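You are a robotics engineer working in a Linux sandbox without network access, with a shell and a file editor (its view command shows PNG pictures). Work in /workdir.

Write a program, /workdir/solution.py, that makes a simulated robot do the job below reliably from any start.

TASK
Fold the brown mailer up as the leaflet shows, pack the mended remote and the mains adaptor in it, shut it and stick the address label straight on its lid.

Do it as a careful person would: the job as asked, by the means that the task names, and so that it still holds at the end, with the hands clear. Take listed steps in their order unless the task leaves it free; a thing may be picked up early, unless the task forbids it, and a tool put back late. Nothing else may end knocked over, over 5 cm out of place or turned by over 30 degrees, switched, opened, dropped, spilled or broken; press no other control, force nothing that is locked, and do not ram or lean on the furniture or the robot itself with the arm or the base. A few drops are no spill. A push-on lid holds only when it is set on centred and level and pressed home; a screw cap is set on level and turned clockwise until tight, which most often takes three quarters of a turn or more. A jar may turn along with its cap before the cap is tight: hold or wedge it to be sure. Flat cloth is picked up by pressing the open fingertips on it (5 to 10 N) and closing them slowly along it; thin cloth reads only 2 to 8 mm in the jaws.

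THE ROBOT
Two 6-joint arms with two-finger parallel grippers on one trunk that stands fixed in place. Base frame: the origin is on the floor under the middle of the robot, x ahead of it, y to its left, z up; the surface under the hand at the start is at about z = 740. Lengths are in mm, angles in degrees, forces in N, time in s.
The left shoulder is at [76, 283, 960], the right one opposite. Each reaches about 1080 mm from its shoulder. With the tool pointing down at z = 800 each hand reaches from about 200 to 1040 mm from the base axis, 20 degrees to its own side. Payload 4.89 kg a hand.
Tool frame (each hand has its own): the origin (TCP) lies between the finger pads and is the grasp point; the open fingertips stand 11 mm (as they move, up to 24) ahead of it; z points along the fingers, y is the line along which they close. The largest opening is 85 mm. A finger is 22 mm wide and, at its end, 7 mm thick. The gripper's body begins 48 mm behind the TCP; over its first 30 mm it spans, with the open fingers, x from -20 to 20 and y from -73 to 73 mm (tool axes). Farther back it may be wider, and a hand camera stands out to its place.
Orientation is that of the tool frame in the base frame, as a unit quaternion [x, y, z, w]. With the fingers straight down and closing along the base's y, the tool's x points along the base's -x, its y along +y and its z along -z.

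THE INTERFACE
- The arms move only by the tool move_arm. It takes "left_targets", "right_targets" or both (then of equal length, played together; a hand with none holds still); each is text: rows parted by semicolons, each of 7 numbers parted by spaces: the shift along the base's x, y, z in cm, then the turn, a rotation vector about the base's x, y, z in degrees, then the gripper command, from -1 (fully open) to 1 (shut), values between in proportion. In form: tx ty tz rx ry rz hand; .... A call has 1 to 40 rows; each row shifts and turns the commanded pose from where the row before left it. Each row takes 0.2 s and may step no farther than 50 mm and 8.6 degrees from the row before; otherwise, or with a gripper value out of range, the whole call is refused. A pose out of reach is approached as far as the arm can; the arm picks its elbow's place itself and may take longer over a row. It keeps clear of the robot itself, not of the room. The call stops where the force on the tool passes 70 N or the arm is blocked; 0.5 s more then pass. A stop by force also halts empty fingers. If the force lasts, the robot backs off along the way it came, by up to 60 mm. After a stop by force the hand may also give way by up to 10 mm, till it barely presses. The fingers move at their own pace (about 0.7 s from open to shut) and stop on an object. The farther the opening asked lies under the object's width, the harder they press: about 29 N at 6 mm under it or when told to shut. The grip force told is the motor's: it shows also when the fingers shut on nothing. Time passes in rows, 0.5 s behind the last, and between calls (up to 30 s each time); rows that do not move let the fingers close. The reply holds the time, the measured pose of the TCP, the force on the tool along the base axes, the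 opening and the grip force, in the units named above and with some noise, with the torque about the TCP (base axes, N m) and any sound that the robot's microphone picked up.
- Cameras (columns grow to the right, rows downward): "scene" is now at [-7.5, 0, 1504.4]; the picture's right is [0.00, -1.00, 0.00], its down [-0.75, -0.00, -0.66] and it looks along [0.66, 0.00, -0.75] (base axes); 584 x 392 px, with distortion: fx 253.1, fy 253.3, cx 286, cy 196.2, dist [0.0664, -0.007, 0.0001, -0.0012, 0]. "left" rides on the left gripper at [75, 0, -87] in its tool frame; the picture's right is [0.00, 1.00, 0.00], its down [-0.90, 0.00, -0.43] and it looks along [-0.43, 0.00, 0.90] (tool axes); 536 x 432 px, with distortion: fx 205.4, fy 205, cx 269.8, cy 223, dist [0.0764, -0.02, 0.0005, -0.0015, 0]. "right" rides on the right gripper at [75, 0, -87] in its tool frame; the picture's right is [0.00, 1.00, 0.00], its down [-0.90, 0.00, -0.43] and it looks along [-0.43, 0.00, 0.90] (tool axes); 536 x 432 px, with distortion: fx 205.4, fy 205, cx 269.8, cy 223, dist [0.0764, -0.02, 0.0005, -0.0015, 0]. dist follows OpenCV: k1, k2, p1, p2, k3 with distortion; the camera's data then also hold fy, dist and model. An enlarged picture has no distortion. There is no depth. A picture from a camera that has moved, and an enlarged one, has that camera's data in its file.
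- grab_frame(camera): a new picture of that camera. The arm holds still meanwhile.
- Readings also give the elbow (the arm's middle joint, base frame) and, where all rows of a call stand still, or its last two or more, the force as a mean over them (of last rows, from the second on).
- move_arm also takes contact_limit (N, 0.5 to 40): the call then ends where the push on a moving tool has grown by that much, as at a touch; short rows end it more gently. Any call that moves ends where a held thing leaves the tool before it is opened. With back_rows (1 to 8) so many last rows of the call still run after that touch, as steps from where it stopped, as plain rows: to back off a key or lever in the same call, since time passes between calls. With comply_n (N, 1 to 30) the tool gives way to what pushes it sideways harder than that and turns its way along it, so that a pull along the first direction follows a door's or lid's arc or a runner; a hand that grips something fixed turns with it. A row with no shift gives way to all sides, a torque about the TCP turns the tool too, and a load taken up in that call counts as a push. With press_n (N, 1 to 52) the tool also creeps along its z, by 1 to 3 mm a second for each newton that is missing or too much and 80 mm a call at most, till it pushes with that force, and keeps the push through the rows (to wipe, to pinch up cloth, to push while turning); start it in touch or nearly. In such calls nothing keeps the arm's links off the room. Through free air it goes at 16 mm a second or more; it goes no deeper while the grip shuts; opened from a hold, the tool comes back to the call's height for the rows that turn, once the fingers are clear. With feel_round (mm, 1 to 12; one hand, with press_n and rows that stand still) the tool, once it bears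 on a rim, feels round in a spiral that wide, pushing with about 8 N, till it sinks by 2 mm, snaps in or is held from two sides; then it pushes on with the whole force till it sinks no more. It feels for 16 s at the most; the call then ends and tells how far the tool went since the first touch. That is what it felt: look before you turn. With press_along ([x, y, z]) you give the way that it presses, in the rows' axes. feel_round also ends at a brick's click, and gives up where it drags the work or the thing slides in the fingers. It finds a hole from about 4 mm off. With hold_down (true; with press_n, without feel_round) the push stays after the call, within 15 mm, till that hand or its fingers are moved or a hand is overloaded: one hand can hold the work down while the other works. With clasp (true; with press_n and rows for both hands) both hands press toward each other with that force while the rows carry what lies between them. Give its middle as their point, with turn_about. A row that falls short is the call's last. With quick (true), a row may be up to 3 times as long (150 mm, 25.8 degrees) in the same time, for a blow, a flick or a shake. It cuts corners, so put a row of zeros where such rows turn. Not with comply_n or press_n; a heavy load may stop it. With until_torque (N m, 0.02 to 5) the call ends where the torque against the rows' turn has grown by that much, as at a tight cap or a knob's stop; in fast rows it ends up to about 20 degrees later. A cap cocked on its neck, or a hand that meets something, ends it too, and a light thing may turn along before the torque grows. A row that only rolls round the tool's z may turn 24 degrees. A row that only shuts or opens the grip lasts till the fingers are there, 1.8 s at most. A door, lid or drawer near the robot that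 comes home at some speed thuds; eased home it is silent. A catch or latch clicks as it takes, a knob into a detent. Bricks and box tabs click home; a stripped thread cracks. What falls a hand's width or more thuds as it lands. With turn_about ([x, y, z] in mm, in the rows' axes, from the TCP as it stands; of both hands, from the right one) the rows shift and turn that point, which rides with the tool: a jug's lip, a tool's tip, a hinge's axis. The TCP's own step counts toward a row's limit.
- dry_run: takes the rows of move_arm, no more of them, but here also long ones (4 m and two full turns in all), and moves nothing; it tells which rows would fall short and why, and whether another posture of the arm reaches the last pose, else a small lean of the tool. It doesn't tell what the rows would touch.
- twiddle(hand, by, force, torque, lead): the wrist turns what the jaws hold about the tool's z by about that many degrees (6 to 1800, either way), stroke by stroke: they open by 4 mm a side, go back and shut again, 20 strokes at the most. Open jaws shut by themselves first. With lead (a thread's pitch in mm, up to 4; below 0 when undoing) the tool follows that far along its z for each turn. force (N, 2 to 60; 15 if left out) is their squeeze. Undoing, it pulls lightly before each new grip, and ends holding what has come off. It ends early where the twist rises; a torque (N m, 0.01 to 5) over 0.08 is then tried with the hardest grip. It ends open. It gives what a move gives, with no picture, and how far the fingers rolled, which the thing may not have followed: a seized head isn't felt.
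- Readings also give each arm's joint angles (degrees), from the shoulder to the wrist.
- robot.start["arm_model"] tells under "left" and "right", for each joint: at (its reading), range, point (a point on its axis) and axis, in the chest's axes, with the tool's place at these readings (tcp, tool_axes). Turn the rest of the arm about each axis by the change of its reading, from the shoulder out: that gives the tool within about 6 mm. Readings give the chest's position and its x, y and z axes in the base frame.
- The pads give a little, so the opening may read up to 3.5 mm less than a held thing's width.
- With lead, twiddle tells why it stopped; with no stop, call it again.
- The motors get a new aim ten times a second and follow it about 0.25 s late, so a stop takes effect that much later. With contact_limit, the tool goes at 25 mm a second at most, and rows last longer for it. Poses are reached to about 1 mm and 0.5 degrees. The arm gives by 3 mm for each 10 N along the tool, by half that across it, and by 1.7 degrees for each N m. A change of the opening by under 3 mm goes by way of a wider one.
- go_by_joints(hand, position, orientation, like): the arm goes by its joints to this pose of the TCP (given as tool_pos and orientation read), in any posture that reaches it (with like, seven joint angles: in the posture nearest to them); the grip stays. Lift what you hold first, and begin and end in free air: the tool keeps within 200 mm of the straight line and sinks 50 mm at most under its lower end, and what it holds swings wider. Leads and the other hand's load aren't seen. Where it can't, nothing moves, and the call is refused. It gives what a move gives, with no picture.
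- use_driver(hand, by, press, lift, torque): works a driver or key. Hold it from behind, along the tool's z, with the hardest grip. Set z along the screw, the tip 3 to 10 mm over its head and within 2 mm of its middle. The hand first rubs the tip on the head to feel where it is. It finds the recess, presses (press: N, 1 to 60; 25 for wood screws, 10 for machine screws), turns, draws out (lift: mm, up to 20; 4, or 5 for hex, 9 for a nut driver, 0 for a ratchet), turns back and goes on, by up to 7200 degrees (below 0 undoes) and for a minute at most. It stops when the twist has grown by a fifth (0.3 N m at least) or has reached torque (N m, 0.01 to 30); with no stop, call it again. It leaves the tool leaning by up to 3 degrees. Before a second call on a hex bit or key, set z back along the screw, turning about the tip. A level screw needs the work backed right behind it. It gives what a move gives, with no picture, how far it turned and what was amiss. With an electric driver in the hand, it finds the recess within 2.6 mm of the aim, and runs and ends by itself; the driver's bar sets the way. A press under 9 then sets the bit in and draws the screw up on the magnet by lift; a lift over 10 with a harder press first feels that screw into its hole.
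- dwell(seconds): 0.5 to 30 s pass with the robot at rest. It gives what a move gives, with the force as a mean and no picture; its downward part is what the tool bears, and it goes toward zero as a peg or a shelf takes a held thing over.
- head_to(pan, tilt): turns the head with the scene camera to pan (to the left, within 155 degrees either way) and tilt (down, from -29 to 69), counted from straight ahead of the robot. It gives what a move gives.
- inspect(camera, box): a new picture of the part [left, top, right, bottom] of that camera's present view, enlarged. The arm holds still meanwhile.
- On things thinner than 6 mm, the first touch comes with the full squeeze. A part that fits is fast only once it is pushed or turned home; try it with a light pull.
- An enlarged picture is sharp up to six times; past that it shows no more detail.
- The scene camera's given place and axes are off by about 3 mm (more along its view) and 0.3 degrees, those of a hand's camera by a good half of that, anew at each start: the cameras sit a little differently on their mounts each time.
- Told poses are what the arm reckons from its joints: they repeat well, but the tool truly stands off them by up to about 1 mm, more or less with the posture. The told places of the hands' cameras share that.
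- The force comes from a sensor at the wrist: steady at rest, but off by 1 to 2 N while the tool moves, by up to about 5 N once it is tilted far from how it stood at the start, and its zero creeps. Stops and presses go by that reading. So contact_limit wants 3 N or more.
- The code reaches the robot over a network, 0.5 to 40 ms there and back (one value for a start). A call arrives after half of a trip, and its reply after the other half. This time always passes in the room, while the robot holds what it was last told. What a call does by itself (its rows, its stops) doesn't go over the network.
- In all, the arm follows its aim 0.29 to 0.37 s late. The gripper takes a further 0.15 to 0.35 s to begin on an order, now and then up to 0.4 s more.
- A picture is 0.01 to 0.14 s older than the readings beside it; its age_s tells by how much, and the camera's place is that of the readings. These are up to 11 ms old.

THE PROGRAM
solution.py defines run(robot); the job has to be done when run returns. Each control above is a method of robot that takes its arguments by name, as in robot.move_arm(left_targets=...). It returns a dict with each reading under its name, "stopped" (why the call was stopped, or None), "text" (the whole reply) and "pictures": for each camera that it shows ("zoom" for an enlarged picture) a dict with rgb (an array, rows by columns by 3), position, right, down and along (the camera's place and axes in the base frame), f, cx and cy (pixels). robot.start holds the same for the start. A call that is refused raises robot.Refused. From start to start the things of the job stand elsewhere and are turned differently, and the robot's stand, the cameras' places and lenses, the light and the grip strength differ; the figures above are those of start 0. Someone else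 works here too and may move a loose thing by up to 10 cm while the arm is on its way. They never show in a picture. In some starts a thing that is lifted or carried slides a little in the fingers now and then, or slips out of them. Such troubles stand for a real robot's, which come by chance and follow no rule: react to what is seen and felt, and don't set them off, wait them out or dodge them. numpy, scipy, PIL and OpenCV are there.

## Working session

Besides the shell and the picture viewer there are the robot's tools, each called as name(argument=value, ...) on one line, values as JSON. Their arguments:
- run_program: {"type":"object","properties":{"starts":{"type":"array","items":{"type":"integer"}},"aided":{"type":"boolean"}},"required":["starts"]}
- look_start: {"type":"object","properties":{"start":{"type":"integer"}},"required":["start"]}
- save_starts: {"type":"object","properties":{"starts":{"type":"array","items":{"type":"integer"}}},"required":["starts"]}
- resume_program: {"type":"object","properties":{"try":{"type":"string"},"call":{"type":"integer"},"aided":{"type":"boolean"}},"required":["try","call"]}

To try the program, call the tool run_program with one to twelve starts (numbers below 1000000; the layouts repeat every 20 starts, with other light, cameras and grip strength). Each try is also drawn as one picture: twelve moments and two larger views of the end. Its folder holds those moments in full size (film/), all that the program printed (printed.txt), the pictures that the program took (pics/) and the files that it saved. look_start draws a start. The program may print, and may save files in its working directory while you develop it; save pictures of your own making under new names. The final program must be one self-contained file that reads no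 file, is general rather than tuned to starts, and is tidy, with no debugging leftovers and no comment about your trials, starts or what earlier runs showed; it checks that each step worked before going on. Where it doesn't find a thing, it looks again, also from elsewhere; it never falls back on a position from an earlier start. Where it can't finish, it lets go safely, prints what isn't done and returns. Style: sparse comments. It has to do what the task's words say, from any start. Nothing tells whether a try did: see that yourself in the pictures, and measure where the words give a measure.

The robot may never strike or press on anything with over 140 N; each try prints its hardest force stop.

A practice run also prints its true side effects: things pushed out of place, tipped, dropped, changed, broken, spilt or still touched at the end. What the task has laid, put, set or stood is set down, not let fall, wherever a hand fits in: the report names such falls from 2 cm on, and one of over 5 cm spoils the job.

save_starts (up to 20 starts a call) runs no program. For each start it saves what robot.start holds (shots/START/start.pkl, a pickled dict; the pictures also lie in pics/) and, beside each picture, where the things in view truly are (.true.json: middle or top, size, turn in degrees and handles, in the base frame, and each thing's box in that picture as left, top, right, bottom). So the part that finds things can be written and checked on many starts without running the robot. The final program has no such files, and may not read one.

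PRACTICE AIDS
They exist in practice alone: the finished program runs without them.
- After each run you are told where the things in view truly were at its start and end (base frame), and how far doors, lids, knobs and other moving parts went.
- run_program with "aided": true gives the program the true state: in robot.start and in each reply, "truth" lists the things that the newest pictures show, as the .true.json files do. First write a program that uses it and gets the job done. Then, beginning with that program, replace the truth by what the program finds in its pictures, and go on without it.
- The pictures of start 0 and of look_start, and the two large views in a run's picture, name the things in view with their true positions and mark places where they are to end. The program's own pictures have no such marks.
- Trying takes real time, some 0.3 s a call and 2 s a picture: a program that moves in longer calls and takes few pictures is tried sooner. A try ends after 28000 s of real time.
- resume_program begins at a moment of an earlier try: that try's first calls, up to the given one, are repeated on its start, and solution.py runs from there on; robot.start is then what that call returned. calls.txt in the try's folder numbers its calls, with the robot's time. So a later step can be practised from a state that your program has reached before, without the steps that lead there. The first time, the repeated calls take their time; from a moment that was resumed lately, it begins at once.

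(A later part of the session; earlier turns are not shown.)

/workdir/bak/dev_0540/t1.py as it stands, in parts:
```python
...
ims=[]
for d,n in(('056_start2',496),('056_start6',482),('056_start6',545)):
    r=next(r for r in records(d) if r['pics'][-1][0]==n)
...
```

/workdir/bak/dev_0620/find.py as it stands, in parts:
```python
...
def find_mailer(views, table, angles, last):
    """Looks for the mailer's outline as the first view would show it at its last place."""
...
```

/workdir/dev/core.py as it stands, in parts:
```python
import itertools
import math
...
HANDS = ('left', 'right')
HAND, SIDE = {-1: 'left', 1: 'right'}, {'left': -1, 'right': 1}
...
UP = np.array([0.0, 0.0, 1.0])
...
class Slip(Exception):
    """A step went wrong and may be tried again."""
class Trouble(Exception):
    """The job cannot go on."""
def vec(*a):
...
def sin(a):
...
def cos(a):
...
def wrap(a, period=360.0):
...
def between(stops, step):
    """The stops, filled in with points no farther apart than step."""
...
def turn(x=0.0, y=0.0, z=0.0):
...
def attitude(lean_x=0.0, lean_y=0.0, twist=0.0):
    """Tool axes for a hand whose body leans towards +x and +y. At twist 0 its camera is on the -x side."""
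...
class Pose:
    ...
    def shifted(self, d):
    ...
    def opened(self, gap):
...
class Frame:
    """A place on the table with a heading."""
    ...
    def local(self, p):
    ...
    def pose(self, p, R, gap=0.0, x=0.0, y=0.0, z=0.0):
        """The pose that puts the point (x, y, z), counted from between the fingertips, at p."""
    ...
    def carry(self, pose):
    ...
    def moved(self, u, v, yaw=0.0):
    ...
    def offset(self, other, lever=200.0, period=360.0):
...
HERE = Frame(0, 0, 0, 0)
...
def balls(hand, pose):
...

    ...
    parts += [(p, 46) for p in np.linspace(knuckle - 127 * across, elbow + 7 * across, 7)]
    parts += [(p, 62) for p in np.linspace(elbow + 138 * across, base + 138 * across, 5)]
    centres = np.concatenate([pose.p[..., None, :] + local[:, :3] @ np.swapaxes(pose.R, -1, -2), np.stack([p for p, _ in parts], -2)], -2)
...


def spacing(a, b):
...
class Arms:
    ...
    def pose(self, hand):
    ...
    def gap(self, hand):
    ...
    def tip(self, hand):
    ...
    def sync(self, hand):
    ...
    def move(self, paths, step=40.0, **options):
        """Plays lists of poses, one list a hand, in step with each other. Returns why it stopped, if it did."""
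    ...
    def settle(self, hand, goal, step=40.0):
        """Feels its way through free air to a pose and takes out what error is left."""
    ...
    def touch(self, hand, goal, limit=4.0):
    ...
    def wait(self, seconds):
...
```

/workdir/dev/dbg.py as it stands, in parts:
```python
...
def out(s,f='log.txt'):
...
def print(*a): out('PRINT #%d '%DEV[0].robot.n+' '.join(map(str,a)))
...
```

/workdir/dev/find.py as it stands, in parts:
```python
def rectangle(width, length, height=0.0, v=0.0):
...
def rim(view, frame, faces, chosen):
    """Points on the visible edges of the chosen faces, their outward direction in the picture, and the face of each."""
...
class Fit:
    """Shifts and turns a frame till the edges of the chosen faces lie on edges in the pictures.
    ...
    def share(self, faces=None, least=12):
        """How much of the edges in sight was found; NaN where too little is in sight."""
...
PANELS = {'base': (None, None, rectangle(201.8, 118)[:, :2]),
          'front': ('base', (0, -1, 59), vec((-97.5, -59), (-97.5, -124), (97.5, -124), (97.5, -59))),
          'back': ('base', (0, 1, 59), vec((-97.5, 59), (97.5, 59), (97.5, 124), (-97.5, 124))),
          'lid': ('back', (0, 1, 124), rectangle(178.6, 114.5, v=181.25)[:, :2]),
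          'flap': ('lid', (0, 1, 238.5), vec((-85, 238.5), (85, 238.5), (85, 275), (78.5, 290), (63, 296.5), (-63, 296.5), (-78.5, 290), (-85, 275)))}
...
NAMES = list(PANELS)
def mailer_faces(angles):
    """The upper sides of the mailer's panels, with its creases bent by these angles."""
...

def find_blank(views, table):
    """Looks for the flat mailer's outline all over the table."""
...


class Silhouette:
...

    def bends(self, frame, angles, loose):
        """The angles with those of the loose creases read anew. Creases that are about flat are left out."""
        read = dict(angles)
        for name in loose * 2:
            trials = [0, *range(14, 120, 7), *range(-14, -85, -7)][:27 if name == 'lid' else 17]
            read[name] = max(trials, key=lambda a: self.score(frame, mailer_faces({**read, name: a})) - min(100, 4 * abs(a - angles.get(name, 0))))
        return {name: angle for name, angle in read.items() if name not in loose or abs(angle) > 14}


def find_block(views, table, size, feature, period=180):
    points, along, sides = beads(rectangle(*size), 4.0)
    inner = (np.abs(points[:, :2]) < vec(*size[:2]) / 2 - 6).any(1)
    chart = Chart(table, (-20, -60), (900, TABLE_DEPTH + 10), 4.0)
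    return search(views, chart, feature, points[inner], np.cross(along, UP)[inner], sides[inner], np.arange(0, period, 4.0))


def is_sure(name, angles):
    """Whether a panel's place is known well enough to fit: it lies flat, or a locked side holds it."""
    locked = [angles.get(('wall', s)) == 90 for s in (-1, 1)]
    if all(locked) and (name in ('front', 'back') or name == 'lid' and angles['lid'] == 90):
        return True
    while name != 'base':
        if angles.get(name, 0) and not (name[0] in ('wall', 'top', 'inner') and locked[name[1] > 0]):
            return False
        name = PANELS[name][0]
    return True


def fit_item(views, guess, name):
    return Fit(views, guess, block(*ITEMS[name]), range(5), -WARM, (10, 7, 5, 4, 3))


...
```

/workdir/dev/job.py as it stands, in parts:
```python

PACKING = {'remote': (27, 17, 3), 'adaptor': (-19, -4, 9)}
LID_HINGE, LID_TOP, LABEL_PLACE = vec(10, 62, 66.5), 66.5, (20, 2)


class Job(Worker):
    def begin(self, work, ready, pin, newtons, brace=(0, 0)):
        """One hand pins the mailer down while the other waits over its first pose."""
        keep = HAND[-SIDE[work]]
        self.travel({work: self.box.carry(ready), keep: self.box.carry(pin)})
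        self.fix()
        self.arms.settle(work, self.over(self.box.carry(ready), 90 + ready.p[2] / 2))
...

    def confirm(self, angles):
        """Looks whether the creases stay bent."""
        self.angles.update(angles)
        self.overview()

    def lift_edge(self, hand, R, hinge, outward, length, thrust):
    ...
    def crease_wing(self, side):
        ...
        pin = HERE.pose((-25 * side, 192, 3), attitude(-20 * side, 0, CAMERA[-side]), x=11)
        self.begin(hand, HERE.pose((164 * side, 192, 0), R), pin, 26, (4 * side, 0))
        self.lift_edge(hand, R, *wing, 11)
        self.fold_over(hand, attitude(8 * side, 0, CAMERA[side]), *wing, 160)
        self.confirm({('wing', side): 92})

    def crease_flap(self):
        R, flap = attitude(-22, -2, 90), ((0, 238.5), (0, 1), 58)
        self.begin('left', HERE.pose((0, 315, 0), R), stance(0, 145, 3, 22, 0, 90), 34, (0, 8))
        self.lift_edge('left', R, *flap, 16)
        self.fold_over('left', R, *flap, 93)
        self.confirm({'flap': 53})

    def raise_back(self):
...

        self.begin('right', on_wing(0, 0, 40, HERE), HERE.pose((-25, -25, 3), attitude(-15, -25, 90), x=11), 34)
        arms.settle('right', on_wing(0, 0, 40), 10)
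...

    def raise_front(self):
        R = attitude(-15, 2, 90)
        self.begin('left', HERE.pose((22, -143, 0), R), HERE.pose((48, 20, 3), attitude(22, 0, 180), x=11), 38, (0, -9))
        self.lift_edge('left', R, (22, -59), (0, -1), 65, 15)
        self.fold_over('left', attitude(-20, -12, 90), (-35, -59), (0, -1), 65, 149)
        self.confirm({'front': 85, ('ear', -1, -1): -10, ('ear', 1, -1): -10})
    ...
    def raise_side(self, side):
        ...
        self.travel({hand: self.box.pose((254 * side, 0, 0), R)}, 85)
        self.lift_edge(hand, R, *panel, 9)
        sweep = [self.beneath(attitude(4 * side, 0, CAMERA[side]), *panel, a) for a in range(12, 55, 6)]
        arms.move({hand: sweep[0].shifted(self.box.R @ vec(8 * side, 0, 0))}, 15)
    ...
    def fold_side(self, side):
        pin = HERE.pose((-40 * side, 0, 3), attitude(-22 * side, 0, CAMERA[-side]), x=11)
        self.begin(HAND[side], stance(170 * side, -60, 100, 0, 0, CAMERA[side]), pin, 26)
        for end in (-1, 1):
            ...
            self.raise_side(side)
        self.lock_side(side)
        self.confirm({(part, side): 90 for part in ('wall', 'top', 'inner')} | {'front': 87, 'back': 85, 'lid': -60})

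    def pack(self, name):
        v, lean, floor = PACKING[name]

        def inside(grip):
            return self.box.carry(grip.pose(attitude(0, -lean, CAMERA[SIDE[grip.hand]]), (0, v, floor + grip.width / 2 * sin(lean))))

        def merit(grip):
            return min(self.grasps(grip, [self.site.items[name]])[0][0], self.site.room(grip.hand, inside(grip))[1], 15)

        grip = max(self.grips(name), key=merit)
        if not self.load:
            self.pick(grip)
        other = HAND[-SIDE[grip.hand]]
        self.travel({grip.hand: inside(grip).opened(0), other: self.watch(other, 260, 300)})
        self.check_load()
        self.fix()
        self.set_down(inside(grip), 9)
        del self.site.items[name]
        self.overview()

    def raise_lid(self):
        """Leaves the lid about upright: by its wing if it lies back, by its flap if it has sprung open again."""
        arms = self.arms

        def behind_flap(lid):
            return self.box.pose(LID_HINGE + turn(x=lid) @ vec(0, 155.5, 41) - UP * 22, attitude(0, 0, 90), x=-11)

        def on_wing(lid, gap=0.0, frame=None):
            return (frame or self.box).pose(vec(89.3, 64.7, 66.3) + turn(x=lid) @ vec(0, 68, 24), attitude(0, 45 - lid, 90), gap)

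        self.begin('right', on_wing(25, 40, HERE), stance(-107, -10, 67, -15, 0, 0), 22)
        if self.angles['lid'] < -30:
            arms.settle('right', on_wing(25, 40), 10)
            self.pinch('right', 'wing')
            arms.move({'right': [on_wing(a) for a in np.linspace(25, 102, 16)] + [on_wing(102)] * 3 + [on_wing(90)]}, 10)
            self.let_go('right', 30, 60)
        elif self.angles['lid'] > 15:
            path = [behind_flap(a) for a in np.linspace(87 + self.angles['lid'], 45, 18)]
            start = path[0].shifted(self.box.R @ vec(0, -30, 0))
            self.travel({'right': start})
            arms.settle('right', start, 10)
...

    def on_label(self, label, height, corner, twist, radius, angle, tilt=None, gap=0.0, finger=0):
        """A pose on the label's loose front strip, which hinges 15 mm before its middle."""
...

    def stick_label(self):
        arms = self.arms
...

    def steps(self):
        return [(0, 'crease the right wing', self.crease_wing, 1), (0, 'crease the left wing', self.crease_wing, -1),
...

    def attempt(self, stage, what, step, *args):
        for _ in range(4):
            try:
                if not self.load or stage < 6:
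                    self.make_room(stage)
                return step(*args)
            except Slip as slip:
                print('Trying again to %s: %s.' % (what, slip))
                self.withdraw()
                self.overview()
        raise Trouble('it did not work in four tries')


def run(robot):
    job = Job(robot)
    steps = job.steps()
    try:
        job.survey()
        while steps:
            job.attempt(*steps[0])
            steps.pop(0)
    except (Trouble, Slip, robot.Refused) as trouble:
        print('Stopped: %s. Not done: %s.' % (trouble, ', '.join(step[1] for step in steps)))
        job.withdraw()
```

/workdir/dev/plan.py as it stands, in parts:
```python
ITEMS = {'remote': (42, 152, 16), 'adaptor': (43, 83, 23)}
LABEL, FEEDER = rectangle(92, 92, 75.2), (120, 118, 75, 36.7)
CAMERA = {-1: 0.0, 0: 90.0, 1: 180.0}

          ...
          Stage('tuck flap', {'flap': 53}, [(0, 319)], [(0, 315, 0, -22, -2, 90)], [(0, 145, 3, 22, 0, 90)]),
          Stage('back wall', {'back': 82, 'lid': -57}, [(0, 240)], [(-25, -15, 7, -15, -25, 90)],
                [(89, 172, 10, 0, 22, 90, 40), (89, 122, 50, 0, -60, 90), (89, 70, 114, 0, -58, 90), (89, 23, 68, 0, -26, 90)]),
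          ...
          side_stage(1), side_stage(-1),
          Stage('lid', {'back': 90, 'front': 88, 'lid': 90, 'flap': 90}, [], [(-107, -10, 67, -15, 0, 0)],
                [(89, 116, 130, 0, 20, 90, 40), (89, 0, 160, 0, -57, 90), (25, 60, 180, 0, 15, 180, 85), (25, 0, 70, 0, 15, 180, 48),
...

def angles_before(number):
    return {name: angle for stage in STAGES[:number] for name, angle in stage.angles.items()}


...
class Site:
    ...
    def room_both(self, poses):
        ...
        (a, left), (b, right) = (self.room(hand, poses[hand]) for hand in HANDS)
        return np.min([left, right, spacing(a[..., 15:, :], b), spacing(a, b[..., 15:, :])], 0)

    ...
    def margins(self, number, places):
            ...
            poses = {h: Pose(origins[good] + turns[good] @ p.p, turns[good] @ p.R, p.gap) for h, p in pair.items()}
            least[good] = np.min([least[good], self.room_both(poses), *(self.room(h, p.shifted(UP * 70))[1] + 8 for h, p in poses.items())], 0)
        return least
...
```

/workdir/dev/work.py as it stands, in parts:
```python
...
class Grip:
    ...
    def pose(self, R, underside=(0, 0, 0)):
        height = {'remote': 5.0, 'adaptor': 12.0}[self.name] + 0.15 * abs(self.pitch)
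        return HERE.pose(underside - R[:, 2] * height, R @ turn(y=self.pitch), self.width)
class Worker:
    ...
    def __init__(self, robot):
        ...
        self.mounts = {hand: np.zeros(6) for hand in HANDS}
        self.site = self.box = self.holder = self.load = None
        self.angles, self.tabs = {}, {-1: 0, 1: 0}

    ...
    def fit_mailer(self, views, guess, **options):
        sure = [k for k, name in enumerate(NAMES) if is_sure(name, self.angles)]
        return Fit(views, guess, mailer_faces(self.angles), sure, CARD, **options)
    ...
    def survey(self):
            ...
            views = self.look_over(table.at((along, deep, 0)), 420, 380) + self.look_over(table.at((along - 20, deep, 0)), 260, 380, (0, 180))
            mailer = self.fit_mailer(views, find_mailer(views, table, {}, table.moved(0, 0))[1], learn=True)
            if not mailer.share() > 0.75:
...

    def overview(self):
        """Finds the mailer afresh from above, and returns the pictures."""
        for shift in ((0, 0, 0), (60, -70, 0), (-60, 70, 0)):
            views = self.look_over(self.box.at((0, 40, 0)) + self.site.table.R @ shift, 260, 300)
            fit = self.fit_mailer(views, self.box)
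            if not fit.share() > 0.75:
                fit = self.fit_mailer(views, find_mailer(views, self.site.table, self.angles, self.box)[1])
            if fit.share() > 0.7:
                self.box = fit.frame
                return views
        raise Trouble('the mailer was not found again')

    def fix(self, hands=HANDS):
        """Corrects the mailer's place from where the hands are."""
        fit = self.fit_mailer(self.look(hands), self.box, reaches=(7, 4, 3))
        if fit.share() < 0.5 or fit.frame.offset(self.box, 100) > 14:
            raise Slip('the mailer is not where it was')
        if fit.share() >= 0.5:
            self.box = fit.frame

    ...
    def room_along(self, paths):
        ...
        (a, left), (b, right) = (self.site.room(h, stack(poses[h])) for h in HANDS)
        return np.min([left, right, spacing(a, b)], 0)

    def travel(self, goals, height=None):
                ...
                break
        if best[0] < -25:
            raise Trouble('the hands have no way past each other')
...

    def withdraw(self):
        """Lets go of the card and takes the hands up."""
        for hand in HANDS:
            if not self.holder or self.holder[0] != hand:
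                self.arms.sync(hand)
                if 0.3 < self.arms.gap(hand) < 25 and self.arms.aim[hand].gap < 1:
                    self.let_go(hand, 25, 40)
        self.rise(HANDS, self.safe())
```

```bash
cd /workdir/dev; cat > t14.py <<'E'
from off import *
ims=[]
for d,n in (('056_start6',481),('056_start1',595),('056_start7',450)):
    r=[r for r in records(d) if r['pics'][0][0]==n][0];A=true_angles(r);print(A['front'],A['back'],A['lid'],A['flap'])
    B={**r['angles'],'lid':A['lid']} if n==450 else r['angles']
    for f,v in zip(r['files'],views_of(r)):
        F=mailer_faces(B);sure=[k for k,n_ in enumerate(NAMES) if is_sure(n_,B)]
        im=draw(f,v,true(r),[],4)
        P,_,_=rim(v,true(r),F,sure)
        for p in v.pixels(true(r).at(P)): cv2.circle(im,(int((p[0]+.5)*4),int((p[1]+.5)*4)),1,(0,255,0),-1)
        c=(v.pixels(true(r).at((0,0,40)))*4).astype(int);im=np.pad(im,((260,260),(340,340),(0,0)))[c[1]:c[1]+520,c[0]:c[0]+680];ims.append(im)
sheet(ims[0::2]+ims[1::2],3)
E
python3 t14.py
```

```text
85.2 85.2 91.1 88.4
85.1 91.1 91.2 88.3
84.3 84.9 46.1 -3.6
```

View /workdir/pics/m.jpg

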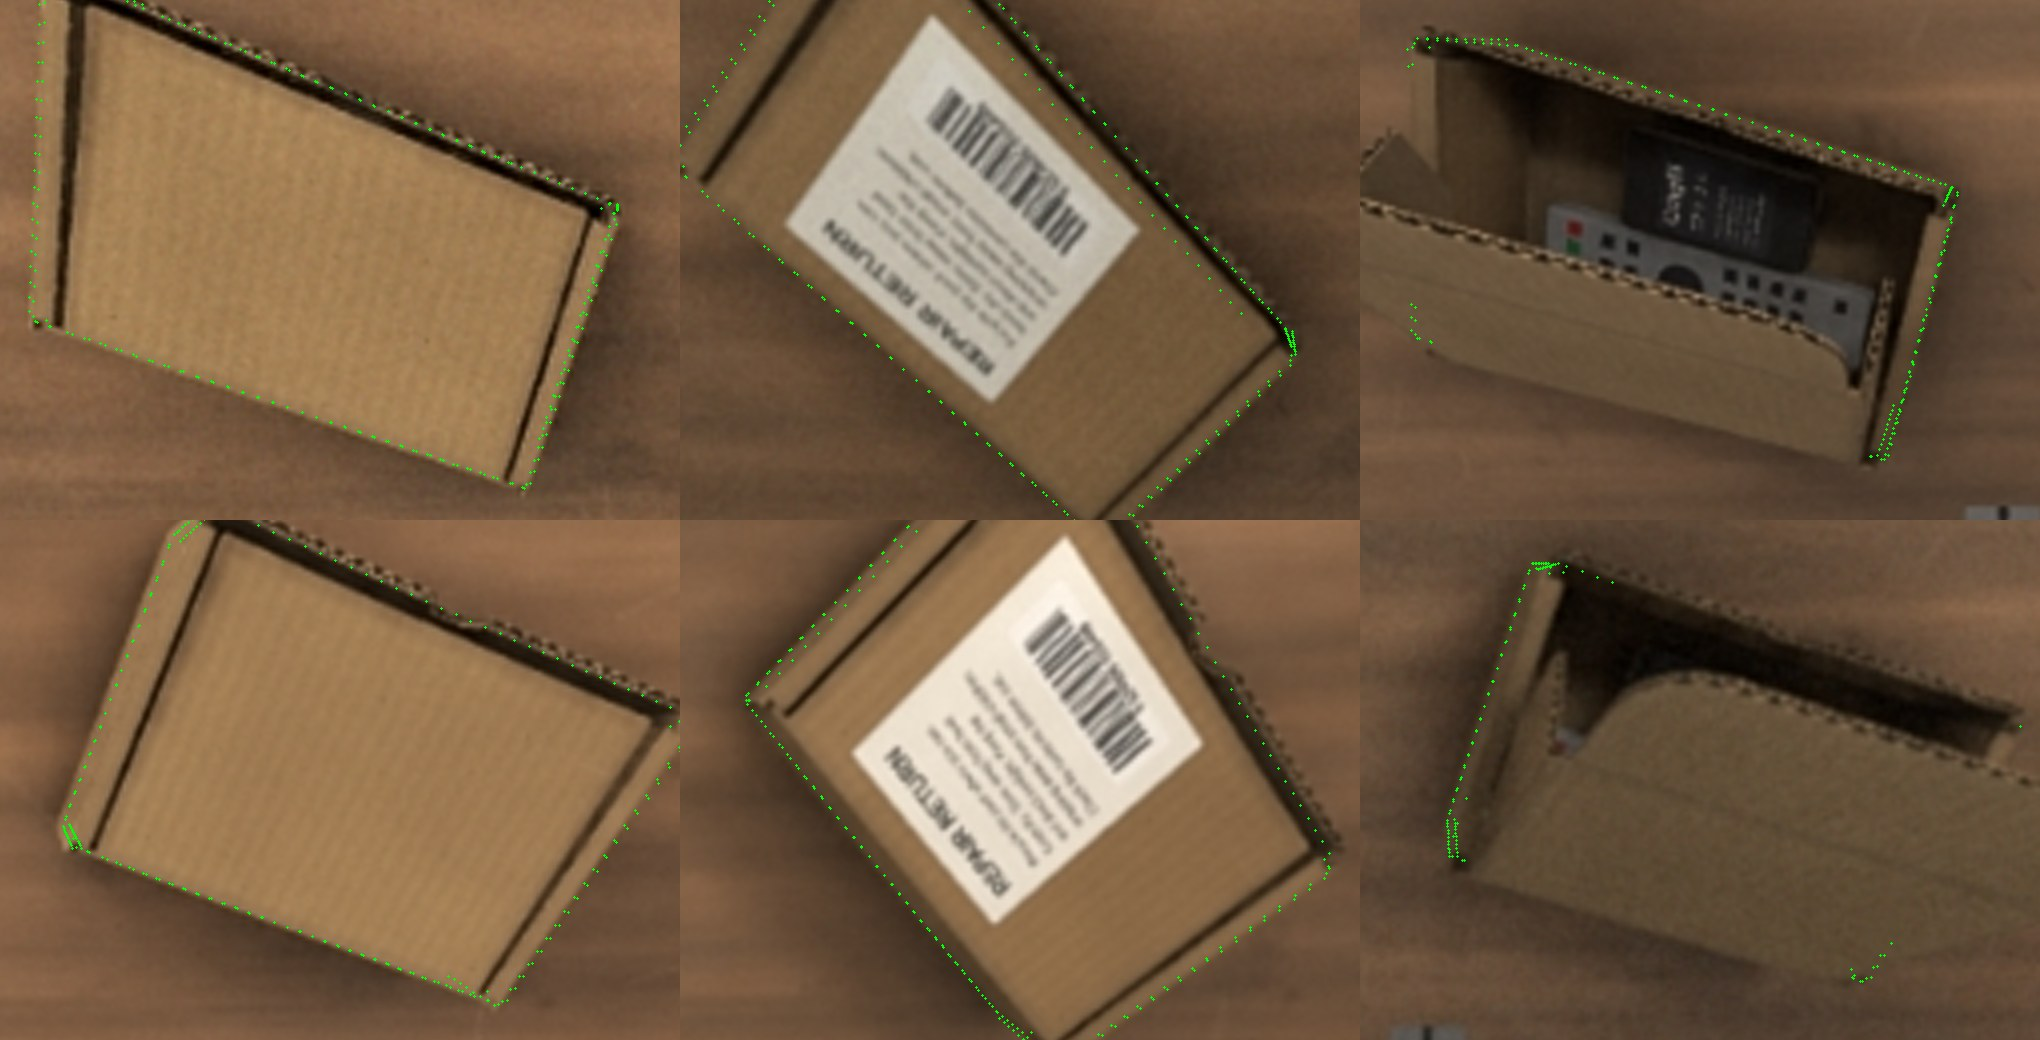

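```bash
cd /workdir/dev; python3 - <<'E'
def sub(f,*pairs):
    s=open(f).read()
    for a,b in zip(pairs[::2],pairs[1::2]):
        assert s.count(a)==1,(f,a,s.count(a));s=s.replace(a,b)
    open(f,'w').write(s)
def cut(f,a,b,new):
    s=open(f).read();i=s.index(a);j=s.index(b,i) if b else len(s);open(f,'w').write(s[:i]+new+s[j:])

cut('find.py','    def bends(','def find_block','''    def bends(self, frame, angles, loose):
        """The angles with those of the loose creases read anew. Creases that are about flat are left out."""
        def merit(read):
            return self.score(frame, mailer_faces(read)) - sum(min(100, 4 * abs(read.get(name, 0) - angles.get(name, 0))) for name in loose)

        trials = [range(-84, 92, 7) if name == 'lid' else range(0, 113, 7) for name in loose]
        best = max([angles] + [angles | dict(zip(loose, rough)) for rough in itertools.product(*(t[::3] for t in trials))], key=merit)
        for name, fine in zip(loose, trials):
            best = max((best | {name: a} for a in fine), key=merit)
        return {name: angle for name, angle in best.items() if name not in loose or abs(angle) > 14}


''')
cut('find.py','def is_sure','def fit_item','''def is_sure(name, angles):
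    """Whether a panel's place is known well enough to fit: it lies flat, or a locked side holds it."""
    locked = [angles.get(('wall', s), 0) > 75 and angles.get(('inner', s)) == 90 for s in (-1, 1)]
    if all(locked) and name in ('front', 'back'):
        return True
    while name != 'base':
        if angles.get(name, 0) and not (name[0] in ('wall', 'top', 'inner') and locked[name[1] > 0]):
            return False
        name = PANELS[name][0]
    return True


''')
sub('core.py',"[(p, 62) for p","[(p, 72) for p")
sub('plan.py',"LABEL, FEEDER = rectangle(92, 92, 75.2), (120, 118, 75, 36.7)","LABEL, FEEDER = rectangle(92, 92, 75.2), (120, 118, 75, 36.7)\nLID_TOP = 66.5",
 """        return np.min([left, right, spacing(a[..., 15:, :], b), spacing(a, b[..., 15:, :])], 0)""",
 """        return np.min([left, right, spacing(a[..., 15:, :], b) - 10, spacing(a, b[..., 15:, :]) - 10], 0)""",
 """            least[good] = np.min([least[good], self.room_both(poses), *(self.room(h, p.shifted(UP * 70))[1] + 8 for h, p in poses.items())], 0)""",
 """            raised = {h: pose.shifted(UP * 80) for h, pose in poses.items()}
            least[good] = np.min([least[good], self.room_both(poses), self.room_both(raised) + 6], 0)""",
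 "{'back': 82, 'lid': -57}","{'back': 82, 'lid': -64}")
cut('plan.py',"          Stage('lid'",'\n\ndef angles_before',"""          Stage('lid', {}, [], [(-107, -10, 67, -20, 0, 0)],
                [(89, 116, 130, 0, 20, 90, 40), (89, 0, 160, 0, -57, 90), (-10, 146, 193, 0, 10, 180, 60), (-10, -20, 110, 0, -15, 180, 60),
                 (-10, -56, 68, 0, 15, 180, 85), (56, -30, 78, 0, -55, 0), (56, -5, 128, 0, -55, 0)])]
""")

sub('work.py',"{'remote': 5.0, 'adaptor': 12.0}","{'remote': 3.5, 'adaptor': 11.0}",
 "        self.site = self.box = self.holder = self.load = None\n        self.angles, self.tabs = {}, {-1: 0, 1: 0}",
 "        self.site = self.box = self.holder = self.load = None\n        self.angles, self.loose = {}, ()",
 "        sure = [k for k, name","        if self.angles.get('lid', 0) > 70:\n            return Fit(views, guess, [rectangle(178.6, 114.5, LID_TOP, 2)], [0], CARD, **options)\n        sure = [k for k, name",
 "find_mailer(views, table, {}, table.moved(0, 0))[1]","find_blank(views, table)",
 "spacing(a, b)], 0)","spacing(a, b) - 10], 0)",
 "if best[0] < -25:","if best[0] < -35:")
cut('work.py','    def overview(','    def fix(','''    def overview(self):
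        """Finds the mailer afresh from above, reads how far the loose creases are bent, and returns the pictures."""
        table, middle = self.site.table, 100 if self.loose and 'back' not in (*self.angles, *self.loose) else 40
        for shift in ((0, 0, 0), (60, -70, 0), (-60, 70, 0)):
            views = self.look_over(self.box.at((0, middle, 0)) + table.R @ shift, 260, 300)
            shape, guess = Silhouette(views, table), self.box
            for _ in range(3):
                angles, last = shape.bends(guess, self.angles, self.loose), guess
                guess = shape.place(last, angles)
                if guess.offset(last) < 10:
                    break
            self.angles = angles
            fit = max((self.fit_mailer(views, place) for place in (self.box, guess)), key=lambda fit: fit.found.sum())
            if fit.share() > 0.7:
                self.box = fit.frame
                return views
        raise Trouble('the mailer was not found again')

''')
cut('work.py','    def withdraw(',None,'''    def withdraw(self):
        """Lets go of the card and takes the hands up."""
        arms = self.arms
        for hand in set(HANDS) - {self.holder and self.holder[0], self.load and self.load.hand}:
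            arms.sync(hand)
            if arms.gap(hand) > 1.4 and arms.tip(hand)[2] < TABLE_Z + 230:
                self.let_go(hand, min(85, arms.gap(hand) + 20), 45)
        self.rise(HANDS, 260)

    def recover(self):
        """After a slip, finds out how things stand."""
        self.withdraw()
        views, items = self.overview(), self.site.items
        for name in items:
            if not (self.load and self.load.name == name) and fit_item(views, items[name], name).share() < 0.4:
                items[name] = self.spot_item(views, name) or items[name]

    def give_up(self):
        with contextlib.suppress(Slip, Trouble, self.robot.Refused):
            self.withdraw()
            if self.load:
                goal = self.grasps(self.load, [self.site.items[self.load.name]])[1][0].opened(0)
                self.travel(self.alone(self.load.hand, goal))
                self.set_down(goal, 20)
''')
sub('core.py','import itertools','import contextlib\nimport itertools')

sub('job.py',"PACKING = {'remote': (27, 17, 3), 'adaptor': (-19, -4, 9)}\nLID_HINGE, LID_TOP, LABEL_PLACE = vec(10, 62, 66.5), 66.5, (20, 2)",
 "LID_HINGE, LABEL_PLACE = vec(-10, 62, 66.5), (20, 2)",
 '''class Job(Worker):
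''','''class Job(Worker):
    def __init__(self, robot):
        super().__init__(robot)
        self.tabs, self.packed, self.corner, self.label = {-1: 0, 1: 0}, {}, None, None

''',
 '''    def confirm(self, angles):
        """Looks whether the creases stay bent."""
        self.angles.update(angles)
        self.overview()
''','''    def confirm(self, angles, play=15):
        """Looks whether the loose creases stay bent as they should."""
        self.angles.update(angles)
        self.overview()
        if any(abs(self.angles.get(name, 0) - angles[name]) > play for name in self.loose):
            raise Slip('the card does not stay as it was folded')
        self.angles.update(angles)
        self.loose = ()
''',
 '''        self.begin(hand, HERE.pose((164 * side, 192, 0), R), pin, 26, (4 * side, 0))
        self.lift_edge(hand, R, *wing, 11)
''','''        self.loose = ('wing', side),
        self.begin(hand, HERE.pose((164 * side, 192, 0), R), pin, 26, (4 * side, 0))
        if ('wing', side) not in self.angles:
            self.lift_edge(hand, R, *wing, 11)
''',
 "self.confirm({('wing', side): 92})","self.confirm({('wing', side): 96}, 17)",
 '''        self.begin('left', HERE.pose((0, 315, 0), R), stance(0, 145, 3, 22, 0, 90), 34, (0, 8))
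        self.lift_edge('left', R, *flap, 16)
''','''        self.loose = 'flap',
        self.begin('left', HERE.pose((0, 315, 0), R), stance(0, 145, 3, 22, 0, 90), 34, (0, 8))
        if 'flap' not in self.angles:
            self.lift_edge('left', R, *flap, 16)
''',
 "self.confirm({'flap': 53})","self.confirm({'flap': 53}, 20)",
 '''        self.begin('left', HERE.pose((22, -143, 0), R), HERE.pose((48, 20, 3), attitude(22, 0, 180), x=11), 38, (0, -9))
        self.lift_edge('left', R, (22, -59), (0, -1), 65, 15)
''','''        self.loose = 'front',
        self.begin('left', HERE.pose((22, -143, 0), R), HERE.pose((48, 20, 3), attitude(22, 0, 180), x=11), 38, (0, -9))
        if 'front' not in self.angles:
            self.lift_edge('left', R, (22, -59), (0, -1), 65, 15)
''',
 '''        self.lift_edge(hand, R, *panel, 9)
''','''        if ('inner', side) not in self.angles:
            self.lift_edge(hand, R, *panel, 9)
''',
 "        self.begin(HAND[side], stance(170 * side","        self.loose = ('wall', side), ('inner', side)\n        self.begin(HAND[side], stance(170 * side",
 "        self.lock_side(side)\n","        self.loose = ('wall', side),\n        self.lock_side(side)\n",
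 "| {'front': 87, 'back': 85, 'lid': -60})","| {'front': 85, 'back': 85, 'lid': -64})")

cut('job.py',"        self.begin('right', on_wing(0, 0, 40, HERE)","    def raise_front",'''        wall = self.angles.get('back', 0)
        start, self.loose = (wall, wall + self.angles.get('lid', 0)), ('back', 'lid')
        self.begin('right', on_wing(*start, 40, HERE), HERE.pose((-25, -25, 3), attitude(-15, -25, 90), x=11), 34)
        arms.settle('right', on_wing(*start, 40), 10)
        self.pinch('right', 'wing')
        for seconds, *turns in ((3, start, (0, 82)), (3, (0, 82), (0, 5), (80, 80)),
                                (7, (80, 80), (50, 45), (36, 20), (34, 5), (40, 0), (60, 0), (90, 15), (120, 30), (140, 40), (158, 48)),
                                (0.5, (158, 48), (90, 25)))[2 * (wall > 0):]:
            arms.move({'right': [on_wing(*x) for x in between([start, *turns[1:]], 6)]}, 10)
            arms.wait(seconds)
            start = turns[-1]
        self.let_go('right', 40, 60)
        self.follow()
        self.confirm({'back': 82, 'lid': -64, ('ear', -1, 1): -30, ('ear', 1, 1): -30})

''')
cut('job.py',"    def pack(","    def on_label",'''    def pack(self, name):
        """Sets an item down in the box, rolled so that the hand clears the nearer wall."""
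        v, lean, floor = (28, 17, 3) if name == 'remote' else (np.clip(self.packed['remote'] - 47, -27, -19), -10, 8)

        def inside(grip):
            return self.box.carry(grip.pose(attitude(0, -lean, CAMERA[SIDE[grip.hand]]), (0, v, floor + grip.width / 2 * sin(abs(lean)))))

        def merit(grip):
            return min(self.grasps(grip, [self.site.items[name]])[0][0], self.site.room(grip.hand, inside(grip))[1], 15)

        grip = max(self.grips(name), key=merit)
        if not self.load:
            self.pick(grip)
        other = HAND[-SIDE[grip.hand]]
        self.travel({grip.hand: inside(grip).opened(0), other: self.watch(other, 260, 300)})
        self.check_load()
        self.fix()
        self.set_down(inside(grip), 9)
        self.site.items[name] = self.box.moved(0, v)
        fit = fit_item(self.overview(), Frame(*self.box.at((0, v, 3)), self.box.yaw + 90), name)
        place = fit.frame if fit.share() > 0.5 else self.seek(name)
        corners = self.box.local(place.at(rectangle(*ITEMS[name][:2])))
        if np.abs(corners[:, 0]).max() > 88 or np.abs(corners[:, 1] - 4).max() > 57:
            self.site.items[name] = place
            raise Slip('the %s does not lie well in the box' % name)
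        self.packed[name] = corners[:, 1].mean()
        del self.site.items[name]

    def raise_lid(self):
        """Leaves the lid about upright: by its wing if it lies back, by its flap if it has sprung open again."""
        arms, now = self.arms, 87 + self.angles.get('lid', 0)

        def behind_flap(lid):
            return self.box.pose(LID_HINGE + turn(x=lid) @ vec(0, 155.5, 41) - UP * 22, attitude(0, 0, 90), x=-11)

        def on_wing(lid, gap=0.0):
            return self.box.pose(vec(89.3, 64.7, 66.3) + turn(x=lid) @ vec(0, 68, 24), attitude(0, 45 - lid, 90), gap)

        if now < 62:
            self.travel({'right': on_wing(now, 40)})
            arms.settle('right', on_wing(now, 40), 10)
            self.pinch('right', 'wing')
            arms.move({'right': [on_wing(a) for a in np.linspace(now, 102, 16)] + [on_wing(102)] * 3 + [on_wing(90)]}, 10)
            self.let_go('right', 30, 60)
        elif now > 102:
            path = [behind_flap(a) for a in np.linspace(now, 45, 18)]
            start = path[0].shifted(self.box.R @ vec(0, -30, 0))
            self.travel({'right': start})
            arms.settle('right', start, 10)
            arms.move({'right': path}, 12)
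            arms.wait(6)
            arms.move({'right': path[:-9:-1]}, 12)
        self.angles['lid'] = -10
        self.travel({'right': self.box.carry(stance(70, -10, 255, 0, 0, 90))})
        self.follow()
        self.fix(['right'])

    def shut_lid(self):
        """The front finger leads the tuck flap in behind the front wall, then the rear one presses the lid home."""
        arms = self.arms

        def on_flap(lid, flap, radius, lean):
            p = LID_HINGE + turn(x=lid) @ (vec(0, 114.5, 0) + turn(x=flap) @ vec(0, radius, -1.5))
            return self.box.pose(p, attitude(0, lean, 180), 60, y=30)

        def on_lid(lid, radius, lean):
            return self.box.pose(LID_HINGE + turn(x=lid) @ vec(0, radius, -1.5), attitude(0, lean, 180), 85, y=-42.5)

        self.loose = 'lid', 'flap'
        self.begin('right', stance(89, 116, self.safe() + 20, 0, 20, 90, 40), stance(-107, -10, 68, -20, 0, 0), 34)
        if self.angles.get('lid', 0) < 65:
            self.raise_lid()
            stops = ((55, 55, 35, 10), (83, 58, 36, 8), (119, 72, 38, -3), (141, 98, 40, -15), (145, 117, 40, -14), (153, 115, 35, -7), (161, 112, 28, -4))
            path = [on_flap(*x) for x in between(stops, 5)]
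            self.travel({'right': path[0]})
            arms.settle('right', path[0], 10)
            if arms.move({'right': path}, 10, contact_limit=12):
                raise Slip('the tuck flap did not go in')
        arms.move({'right': [on_lid(*x) for x in between(((163, 54, 0), (165, 56, 12), (176, 76, 15)), 3)]}, 10)
        arms.touch('right', on_lid(190, 76, 15), 10)
        arms.wait(7)
        if (arms.pose('right').p - on_lid(180, 76, 15).p)[2] > 8:
            raise Slip('the lid does not go home')
        arms.move({'right': arms.aim['right'].shifted(UP * 40)}, 10)
        self.loose = 'lid',
        self.confirm({'back': 90, 'lid': 90, 'flap': 90}, 19)

''')
cut('job.py',"    def stick_label(","    def steps",'''    def label_on_lid(self):
        views = self.overview()
        fit = Fit(views, self.box.moved(*LABEL_PLACE), [rectangle(92, 92, LID_TOP)], [0], BRIGHT)
        if not fit.share() > 0.5:
            raise Slip('the label is not on the lid')
        return fit.frame

    def stick_label(self):
        """Lays the label down from its far edge, while the other hand keeps the box from following the glued finger."""
        arms, pin = self.arms, HERE.pose((-58, 15, LID_TOP), attitude(-20, 0, 0), x=11)
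        corner, twist = self.corner = self.corner or self.peel_label()

        def arc(angle):
            return self.box.moved(*LABEL_PLACE).pose((corner, 46 - 78.5 * cos(angle), LID_TOP + 78.5 * sin(angle)), attitude(0, -55, twist))

        def flat(*args):
            return self.on_label(self.box.moved(*LABEL_PLACE), LID_TOP, corner, twist, 20, 35, *args)

        self.travel({'right': arc(52), 'left': self.box.carry(pin)}, 190)
        self.fix(['left'])
        self.hold('left', self.box.carry(pin), 12)
        arms.move({'right': arc(52)}, 15)
        self.corner = None
        arms.move({'right': [arc(a) for a in (44, 35, 25, 15)] + [flat()]}, 3)
        arms.move({'right': [flat(35, 10, -1)] * 4})
        self.let_go('right', 10, 45)
        self.label = self.label_on_lid()

    def press_label(self):
        arms, R = self.arms, attitude(0, 0, 90)
        self.travel(self.alone('right', self.label.pose((0, 0, LID_TOP), R)), 120)
        for v, u in itertools.product((31, 0, -31), (-31, 0, 31)):
            above = self.label.pose((u, v, LID_TOP + (8 if v >= 0 else 25)), R)
            arms.move({'right': [self.over(arms.aim['right'], above.p[2] - 24 - TABLE_Z), above]}, 15)
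            arms.touch('right', self.label.pose((u, v, LID_TOP - 8), R), 7)
            arms.wait(0.5)
        self.loose = 'lid',
        self.label = self.label_on_lid()
        if self.angles.get('lid', 0) < 70:
            raise Trouble('the lid has come open')
        if abs(wrap(self.label.yaw - self.box.yaw)) > 6:
            raise Trouble('the label lies askew')

''')
cut('job.py',"    def attempt(",None,'''    def attempt(self, stage, what, step, *args):
        for tried in range(5):
            try:
                if tried:
                    self.recover()
                if not self.corner and not (self.load and step == self.pack):
                    self.make_room(stage)
                return step(*args)
            except Slip as slip:
                print('Trying again to %s: %s.' % (what, slip))
        raise Trouble('it did not work in five tries')


def run(robot):
    job = Job(robot)
    steps = job.steps()
    try:
        job.survey()
        while steps:
            job.attempt(*steps[0])
            steps.pop(0)
    except (Trouble, Slip, robot.Refused) as trouble:
        print('Stopped: %s. Not done: %s.' % (trouble, ', '.join(step[1] for step in steps)))
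        job.give_up()
''')
sub('job.py',"self.site.items[name] = self.box.moved(0, v)\n","self.site.items[name] = self.box.moved(0, v, 90)\n")
E
cat > t15.py <<'E'
from off import *
for d in ('056_start1','056_start2','056_start6','056_start7','049_start0','049_start3'):
    R=records(d);o=''
    for r in R:
        w=r['where']
        if 'overview' in w and w.startswith('pack'):
            V=views_of(r);b=true(r)
            for n in ITEMS:
                t=true(r,n)
                if t.offset(b,0)<60:
                    v=b.local(t.o)[1];fit=fit_item(V,Frame(*b.at((3,v+4,3)),b.yaw+90),n);o+=' %s%s %.2f/%d'%(n[0],err(fit.frame,t,180),fit.share(),len(fit.found))
        if r['angles'].get('lid')==90 and r['ang'].get('Lid',0)>85:
            V=views_of(r);b=true(r);fit=Fit(V,b.moved(3,-4,2),[rectangle(178.6,114.5,LID_TOP,2)],[0],CARD);o+='\n  #%d lid %s %.2f/%d bW%.0f'%(r['pics'][0][0],err(fit.frame,b),fit.share(),len(fit.found),r['ang']['bW'])
            fl=Fit(V,fit.frame.moved(20,2),[rectangle(92,92,LID_TOP)],[0],BRIGHT);o+=' label %s %.2f'%(err(fl.frame,true(r,'label')),fl.share())
    print(d,re.sub(' +',' ',o))
E
python3 t15.py
```

```text
056_start1  r[-0.1 -1.1]-1.1 0.98/289 r[-0.5 -1.6]-0.2 0.83/290 a[-0.2 -1.1]-1.3 0.66/208
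 #536 lid [0.2 1. ]-0.8 0.97/196 bW87 label [219.5 337. ]+22.2 0.25
 #540 lid [-2.9 4.1]-2.0 nan/0 bW87 label [224.1 323.4]+21.0 nan
 #555 lid [2.1 3. ]-0.3 1.00/79 bW91 label [ 4.6 32.6]+5.7 0.31
 #562 lid [1.8 3.2]-0.5 1.00/81 bW91 label [ 1.7 -0.1]-0.1 1.00
 #595 lid [0.5 1.3]-0.7 0.96/196 bW91 label [ 0.7 -0.4]-0.5 1.00
056_start2  r[-0.8 0.1]+0.0 0.99/291 r[-1. 0.3]+0.2 0.83/291 a[0.6 0.5]+0.8 0.70/208
056_start6  r[-1.2 -0.7]+0.3 0.98/289 r[-2. -1.]+0.2 0.80/288 a[-0.6 -1.3]-0.5 0.60/208
 #481 lid [-0.1 0.3]+0.1 0.96/196 bW85 label [298.8 276.4]+15.1 0.26
 #485 lid [-1. 0.1]+0.0 0.98/184 bW85 label [297.2 276. ]+15.1 0.25
 #489 lid [-2.9 4.1]-2.0 nan/0 bW85 label [306. 256.7]+13.0 nan
 #504 lid [0.3 0.7]+0.4 0.98/98 bW91 label [-0.4 33.4]+7.4 0.27
 #511 lid [-0.4 -0. ]-0.0 0.88/90 bW91 label [-1.4 15. ]+1.2 0.78
 #544 lid [0.3 0.4]-0.1 0.97/196 bW91 label [ 0.1 15.1]+1.7 0.82
056_start7  r[-0.5 -0.1]-0.0 1.00/301 r[-0.3 -0.2]-0.0 0.81/303 a[0.8 0.8]-1.3 0.62/208
049_start0  r[ 0.5 -1.5]-0.8 0.99/291 r[ 0.5 -1.2]-0.1 0.80/292 a[ 2.5 -0.9]-0.0 0.55/197
 #468 lid [1.4 2.3]-0.0 1.00/196 bW85 label [367.1 101.7]-8.1 0.25
 #472 lid [-2.9 4.1]-2.0 nan/0 bW85 label [365.9 78.9]-10.0 nan
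 #487 lid [1.3 2.4]-0.0 1.00/196 bW85 label [367.3 102.4]-8.0 0.25
 #491 lid [-2.9 4.1]-2.0 nan/0 bW85 label [365.9 78.9]-10.0 nan
 #505 lid [1.4 2.1]-0.0 1.00/196 bW85 label [367.1 102.9]-7.9 0.25
 #509 lid [-2.9 4.1]-2.0 nan/0 bW85 label [365.9 78.9]-10.0 nan
 #525 lid [1.3 2.1]-0.0 1.00/196 bW85 label [366.7 101.1]-8.2 0.25
 #529 lid [-2.9 4.1]-2.0 nan/0 bW85 label [365.9 78.9]-10.0 nan
 #543 lid [1.3 2.3]-0.1 1.00/196 bW85 label [367. 102.5]-8.0 0.25
049_start3 
```

```bash
cd /workdir/dev; cat > t14.py <<'E'
from off import *
ims=[]
for d,n in (('056_start6',504),('056_start6',511),('056_start6',544),('056_start1',555),('056_start1',562),('056_start1',595)):
    r=[r for r in records(d) if r['pics'][0][0]==n][0];f,v=r['files'][0],views_of(r)[0]
    im=draw(f,v,true(r,'label'),[rectangle(92,92,66.5)]*(n not in(504,555)),4)
    c=(v.pixels(true(r).at((0,0,80)))*4).astype(int);im=np.pad(im,((260,260),(340,340),(0,0)))[c[1]:c[1]+520,c[0]:c[0]+680];ims.append(im)
sheet(ims,3)
for d in ('056_start1','056_start2','056_start6','056_start7'):
    r=[r for r in records(d) if r['where'].startswith('pack/over')][0];b=true(r)
    print(d,fit_item(views_of(r),Frame(*b.at((0,-22,3)),b.yaw+90),'adaptor').share())
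E
python3 t14.py; grep -E "^#(49[0-9]|50[0-9]|51[01]) " ../runs/056_start6/detail.txt | sed -E 's/ t[0-9]+ / /; s/box\[[^]]*\][^ ]*//' | cut -c1-150
```

```text
056_start1 0.0048543689320388345
056_start2 0.0
056_start6 0.09134615384615384
056_start7 0.0
#490 stick_label/peel_label/travel r[369.5 222.5 130.9] F[2 -1 -2] g21.1  lab[318.2 265.4 75.]+15/0 z[814.0, 816.0] 
#491 stick_label/peel_label/settle r[369.7 222.6 75.7] F[2 -2 -2] g21.1  lab[318.2 265.4 75.]+15/0 z[814.0, 816.0] 
#492 stick_label/peel_label/settle r[368.2 224. 74.5] F[2 -1 -2] g21.1  lab[318.2 265.4 75.]+15/0 z[814.0, 816.0] 
#493 stick_label/peel_label/settle r[362.7 247.4 77.5] F[3 -2 -2] g21.1  lab[318.2 265.4 76.]+15/0 z[814.0, 818.0] 
#494 stick_label/peel_label/settle r[363.5 244.9 86.7] F[1 -1 -2] g21.1  lab[318.6 266.4 79.]+15/0 z[814.0, 825.0] 
#495 stick_label/peel_label/grip r[363.4 244.7 86.3] F[2 -2 -2] g0.3  lab[317.6 266.8 84.]+15/0 z[814.0, 834.0] 
#496 stick_label/peel_label r[359. 260. 94.7] F[0 -3 -2] g0.3  lab[317.6 266.8 90.]+15/0 z[814.0, 846.0] 
#497 stick_label/peel_label r[359. 259.9 94.7] F[-1 -3 -4] g0.3  lab[317.6 266.8 90.]+15/0 z[814.0, 846.0] 
#498 stick_label/peel_label r[360.2 261. 98.6] F[0 0 0] g0.3  lab[319.8 269.1 93.]+15/6 z[815.0, 850.0] 
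#499 stick_label/peel_label r[360.3 261.1 101.9] F[0 0 1] g0.3  lab[320.7 268.7 94.]+15/11 z[815.0, 853.0] 
#500 stick_label/peel_label r[360.9 261. 107.4] F[0 0 0] g0.3  lab[320.7 268.7 97.]+14/17 z[815.0, 859.0] 
#501 stick_label/peel_label r[359.6 260.9 194.5] F[0 0 -1] g0.3  lab[323.2 252.2 160.]+15/89 z[853.0, 947.0] 
#502 stick_label/travel l[-215.6 -80. 258.6] F[0 0 0] g0.0 r[55.9 0. 189.5] F[2 -2 -2] g0.3  bW=91 lab[19.4 20.4 164.]+7/49 z[867.0, 940.0] 
#503 stick_label/fix  lab[19.8 21.3 163.]+7/48 z[867.0, 940.0] 
#505 stick_label r[55.9 0.2 127.2] F[2 -1 0] g0.3  lab[19.4 22.7 103.]+5/47 z[808.0, 878.0] 
#506 stick_label r[56.1 -28.6 77.1] F[1 -1 1] g0.3  lab[18.3 5.6 74.]+2/2 z[804.0, 823.0] 
#507 stick_label r[56. -25.9 80.9] F[1 -2 -2] g9.9  Lid=89 T=90 lab[18.3 5.6 75.]+2/0 z[807.0, 823.0] 
#508 stick_label/let_go/grip r[56. -25.9 80.8] F[1 -2 -1] g9.9  lab[18.3 5.6 75.]+2/0 z[807.0, 823.0] 
#509 stick_label/let_go r[55.8 -62.9 106.9] F[1 -2 -1] g9.9  lab[19.8 1.6 68.]+1/0 z[807.0, 809.0] 
#510 stick_label  lab[19.8 1.6 68.]+1/0 z[807.0, 809.0] 
```

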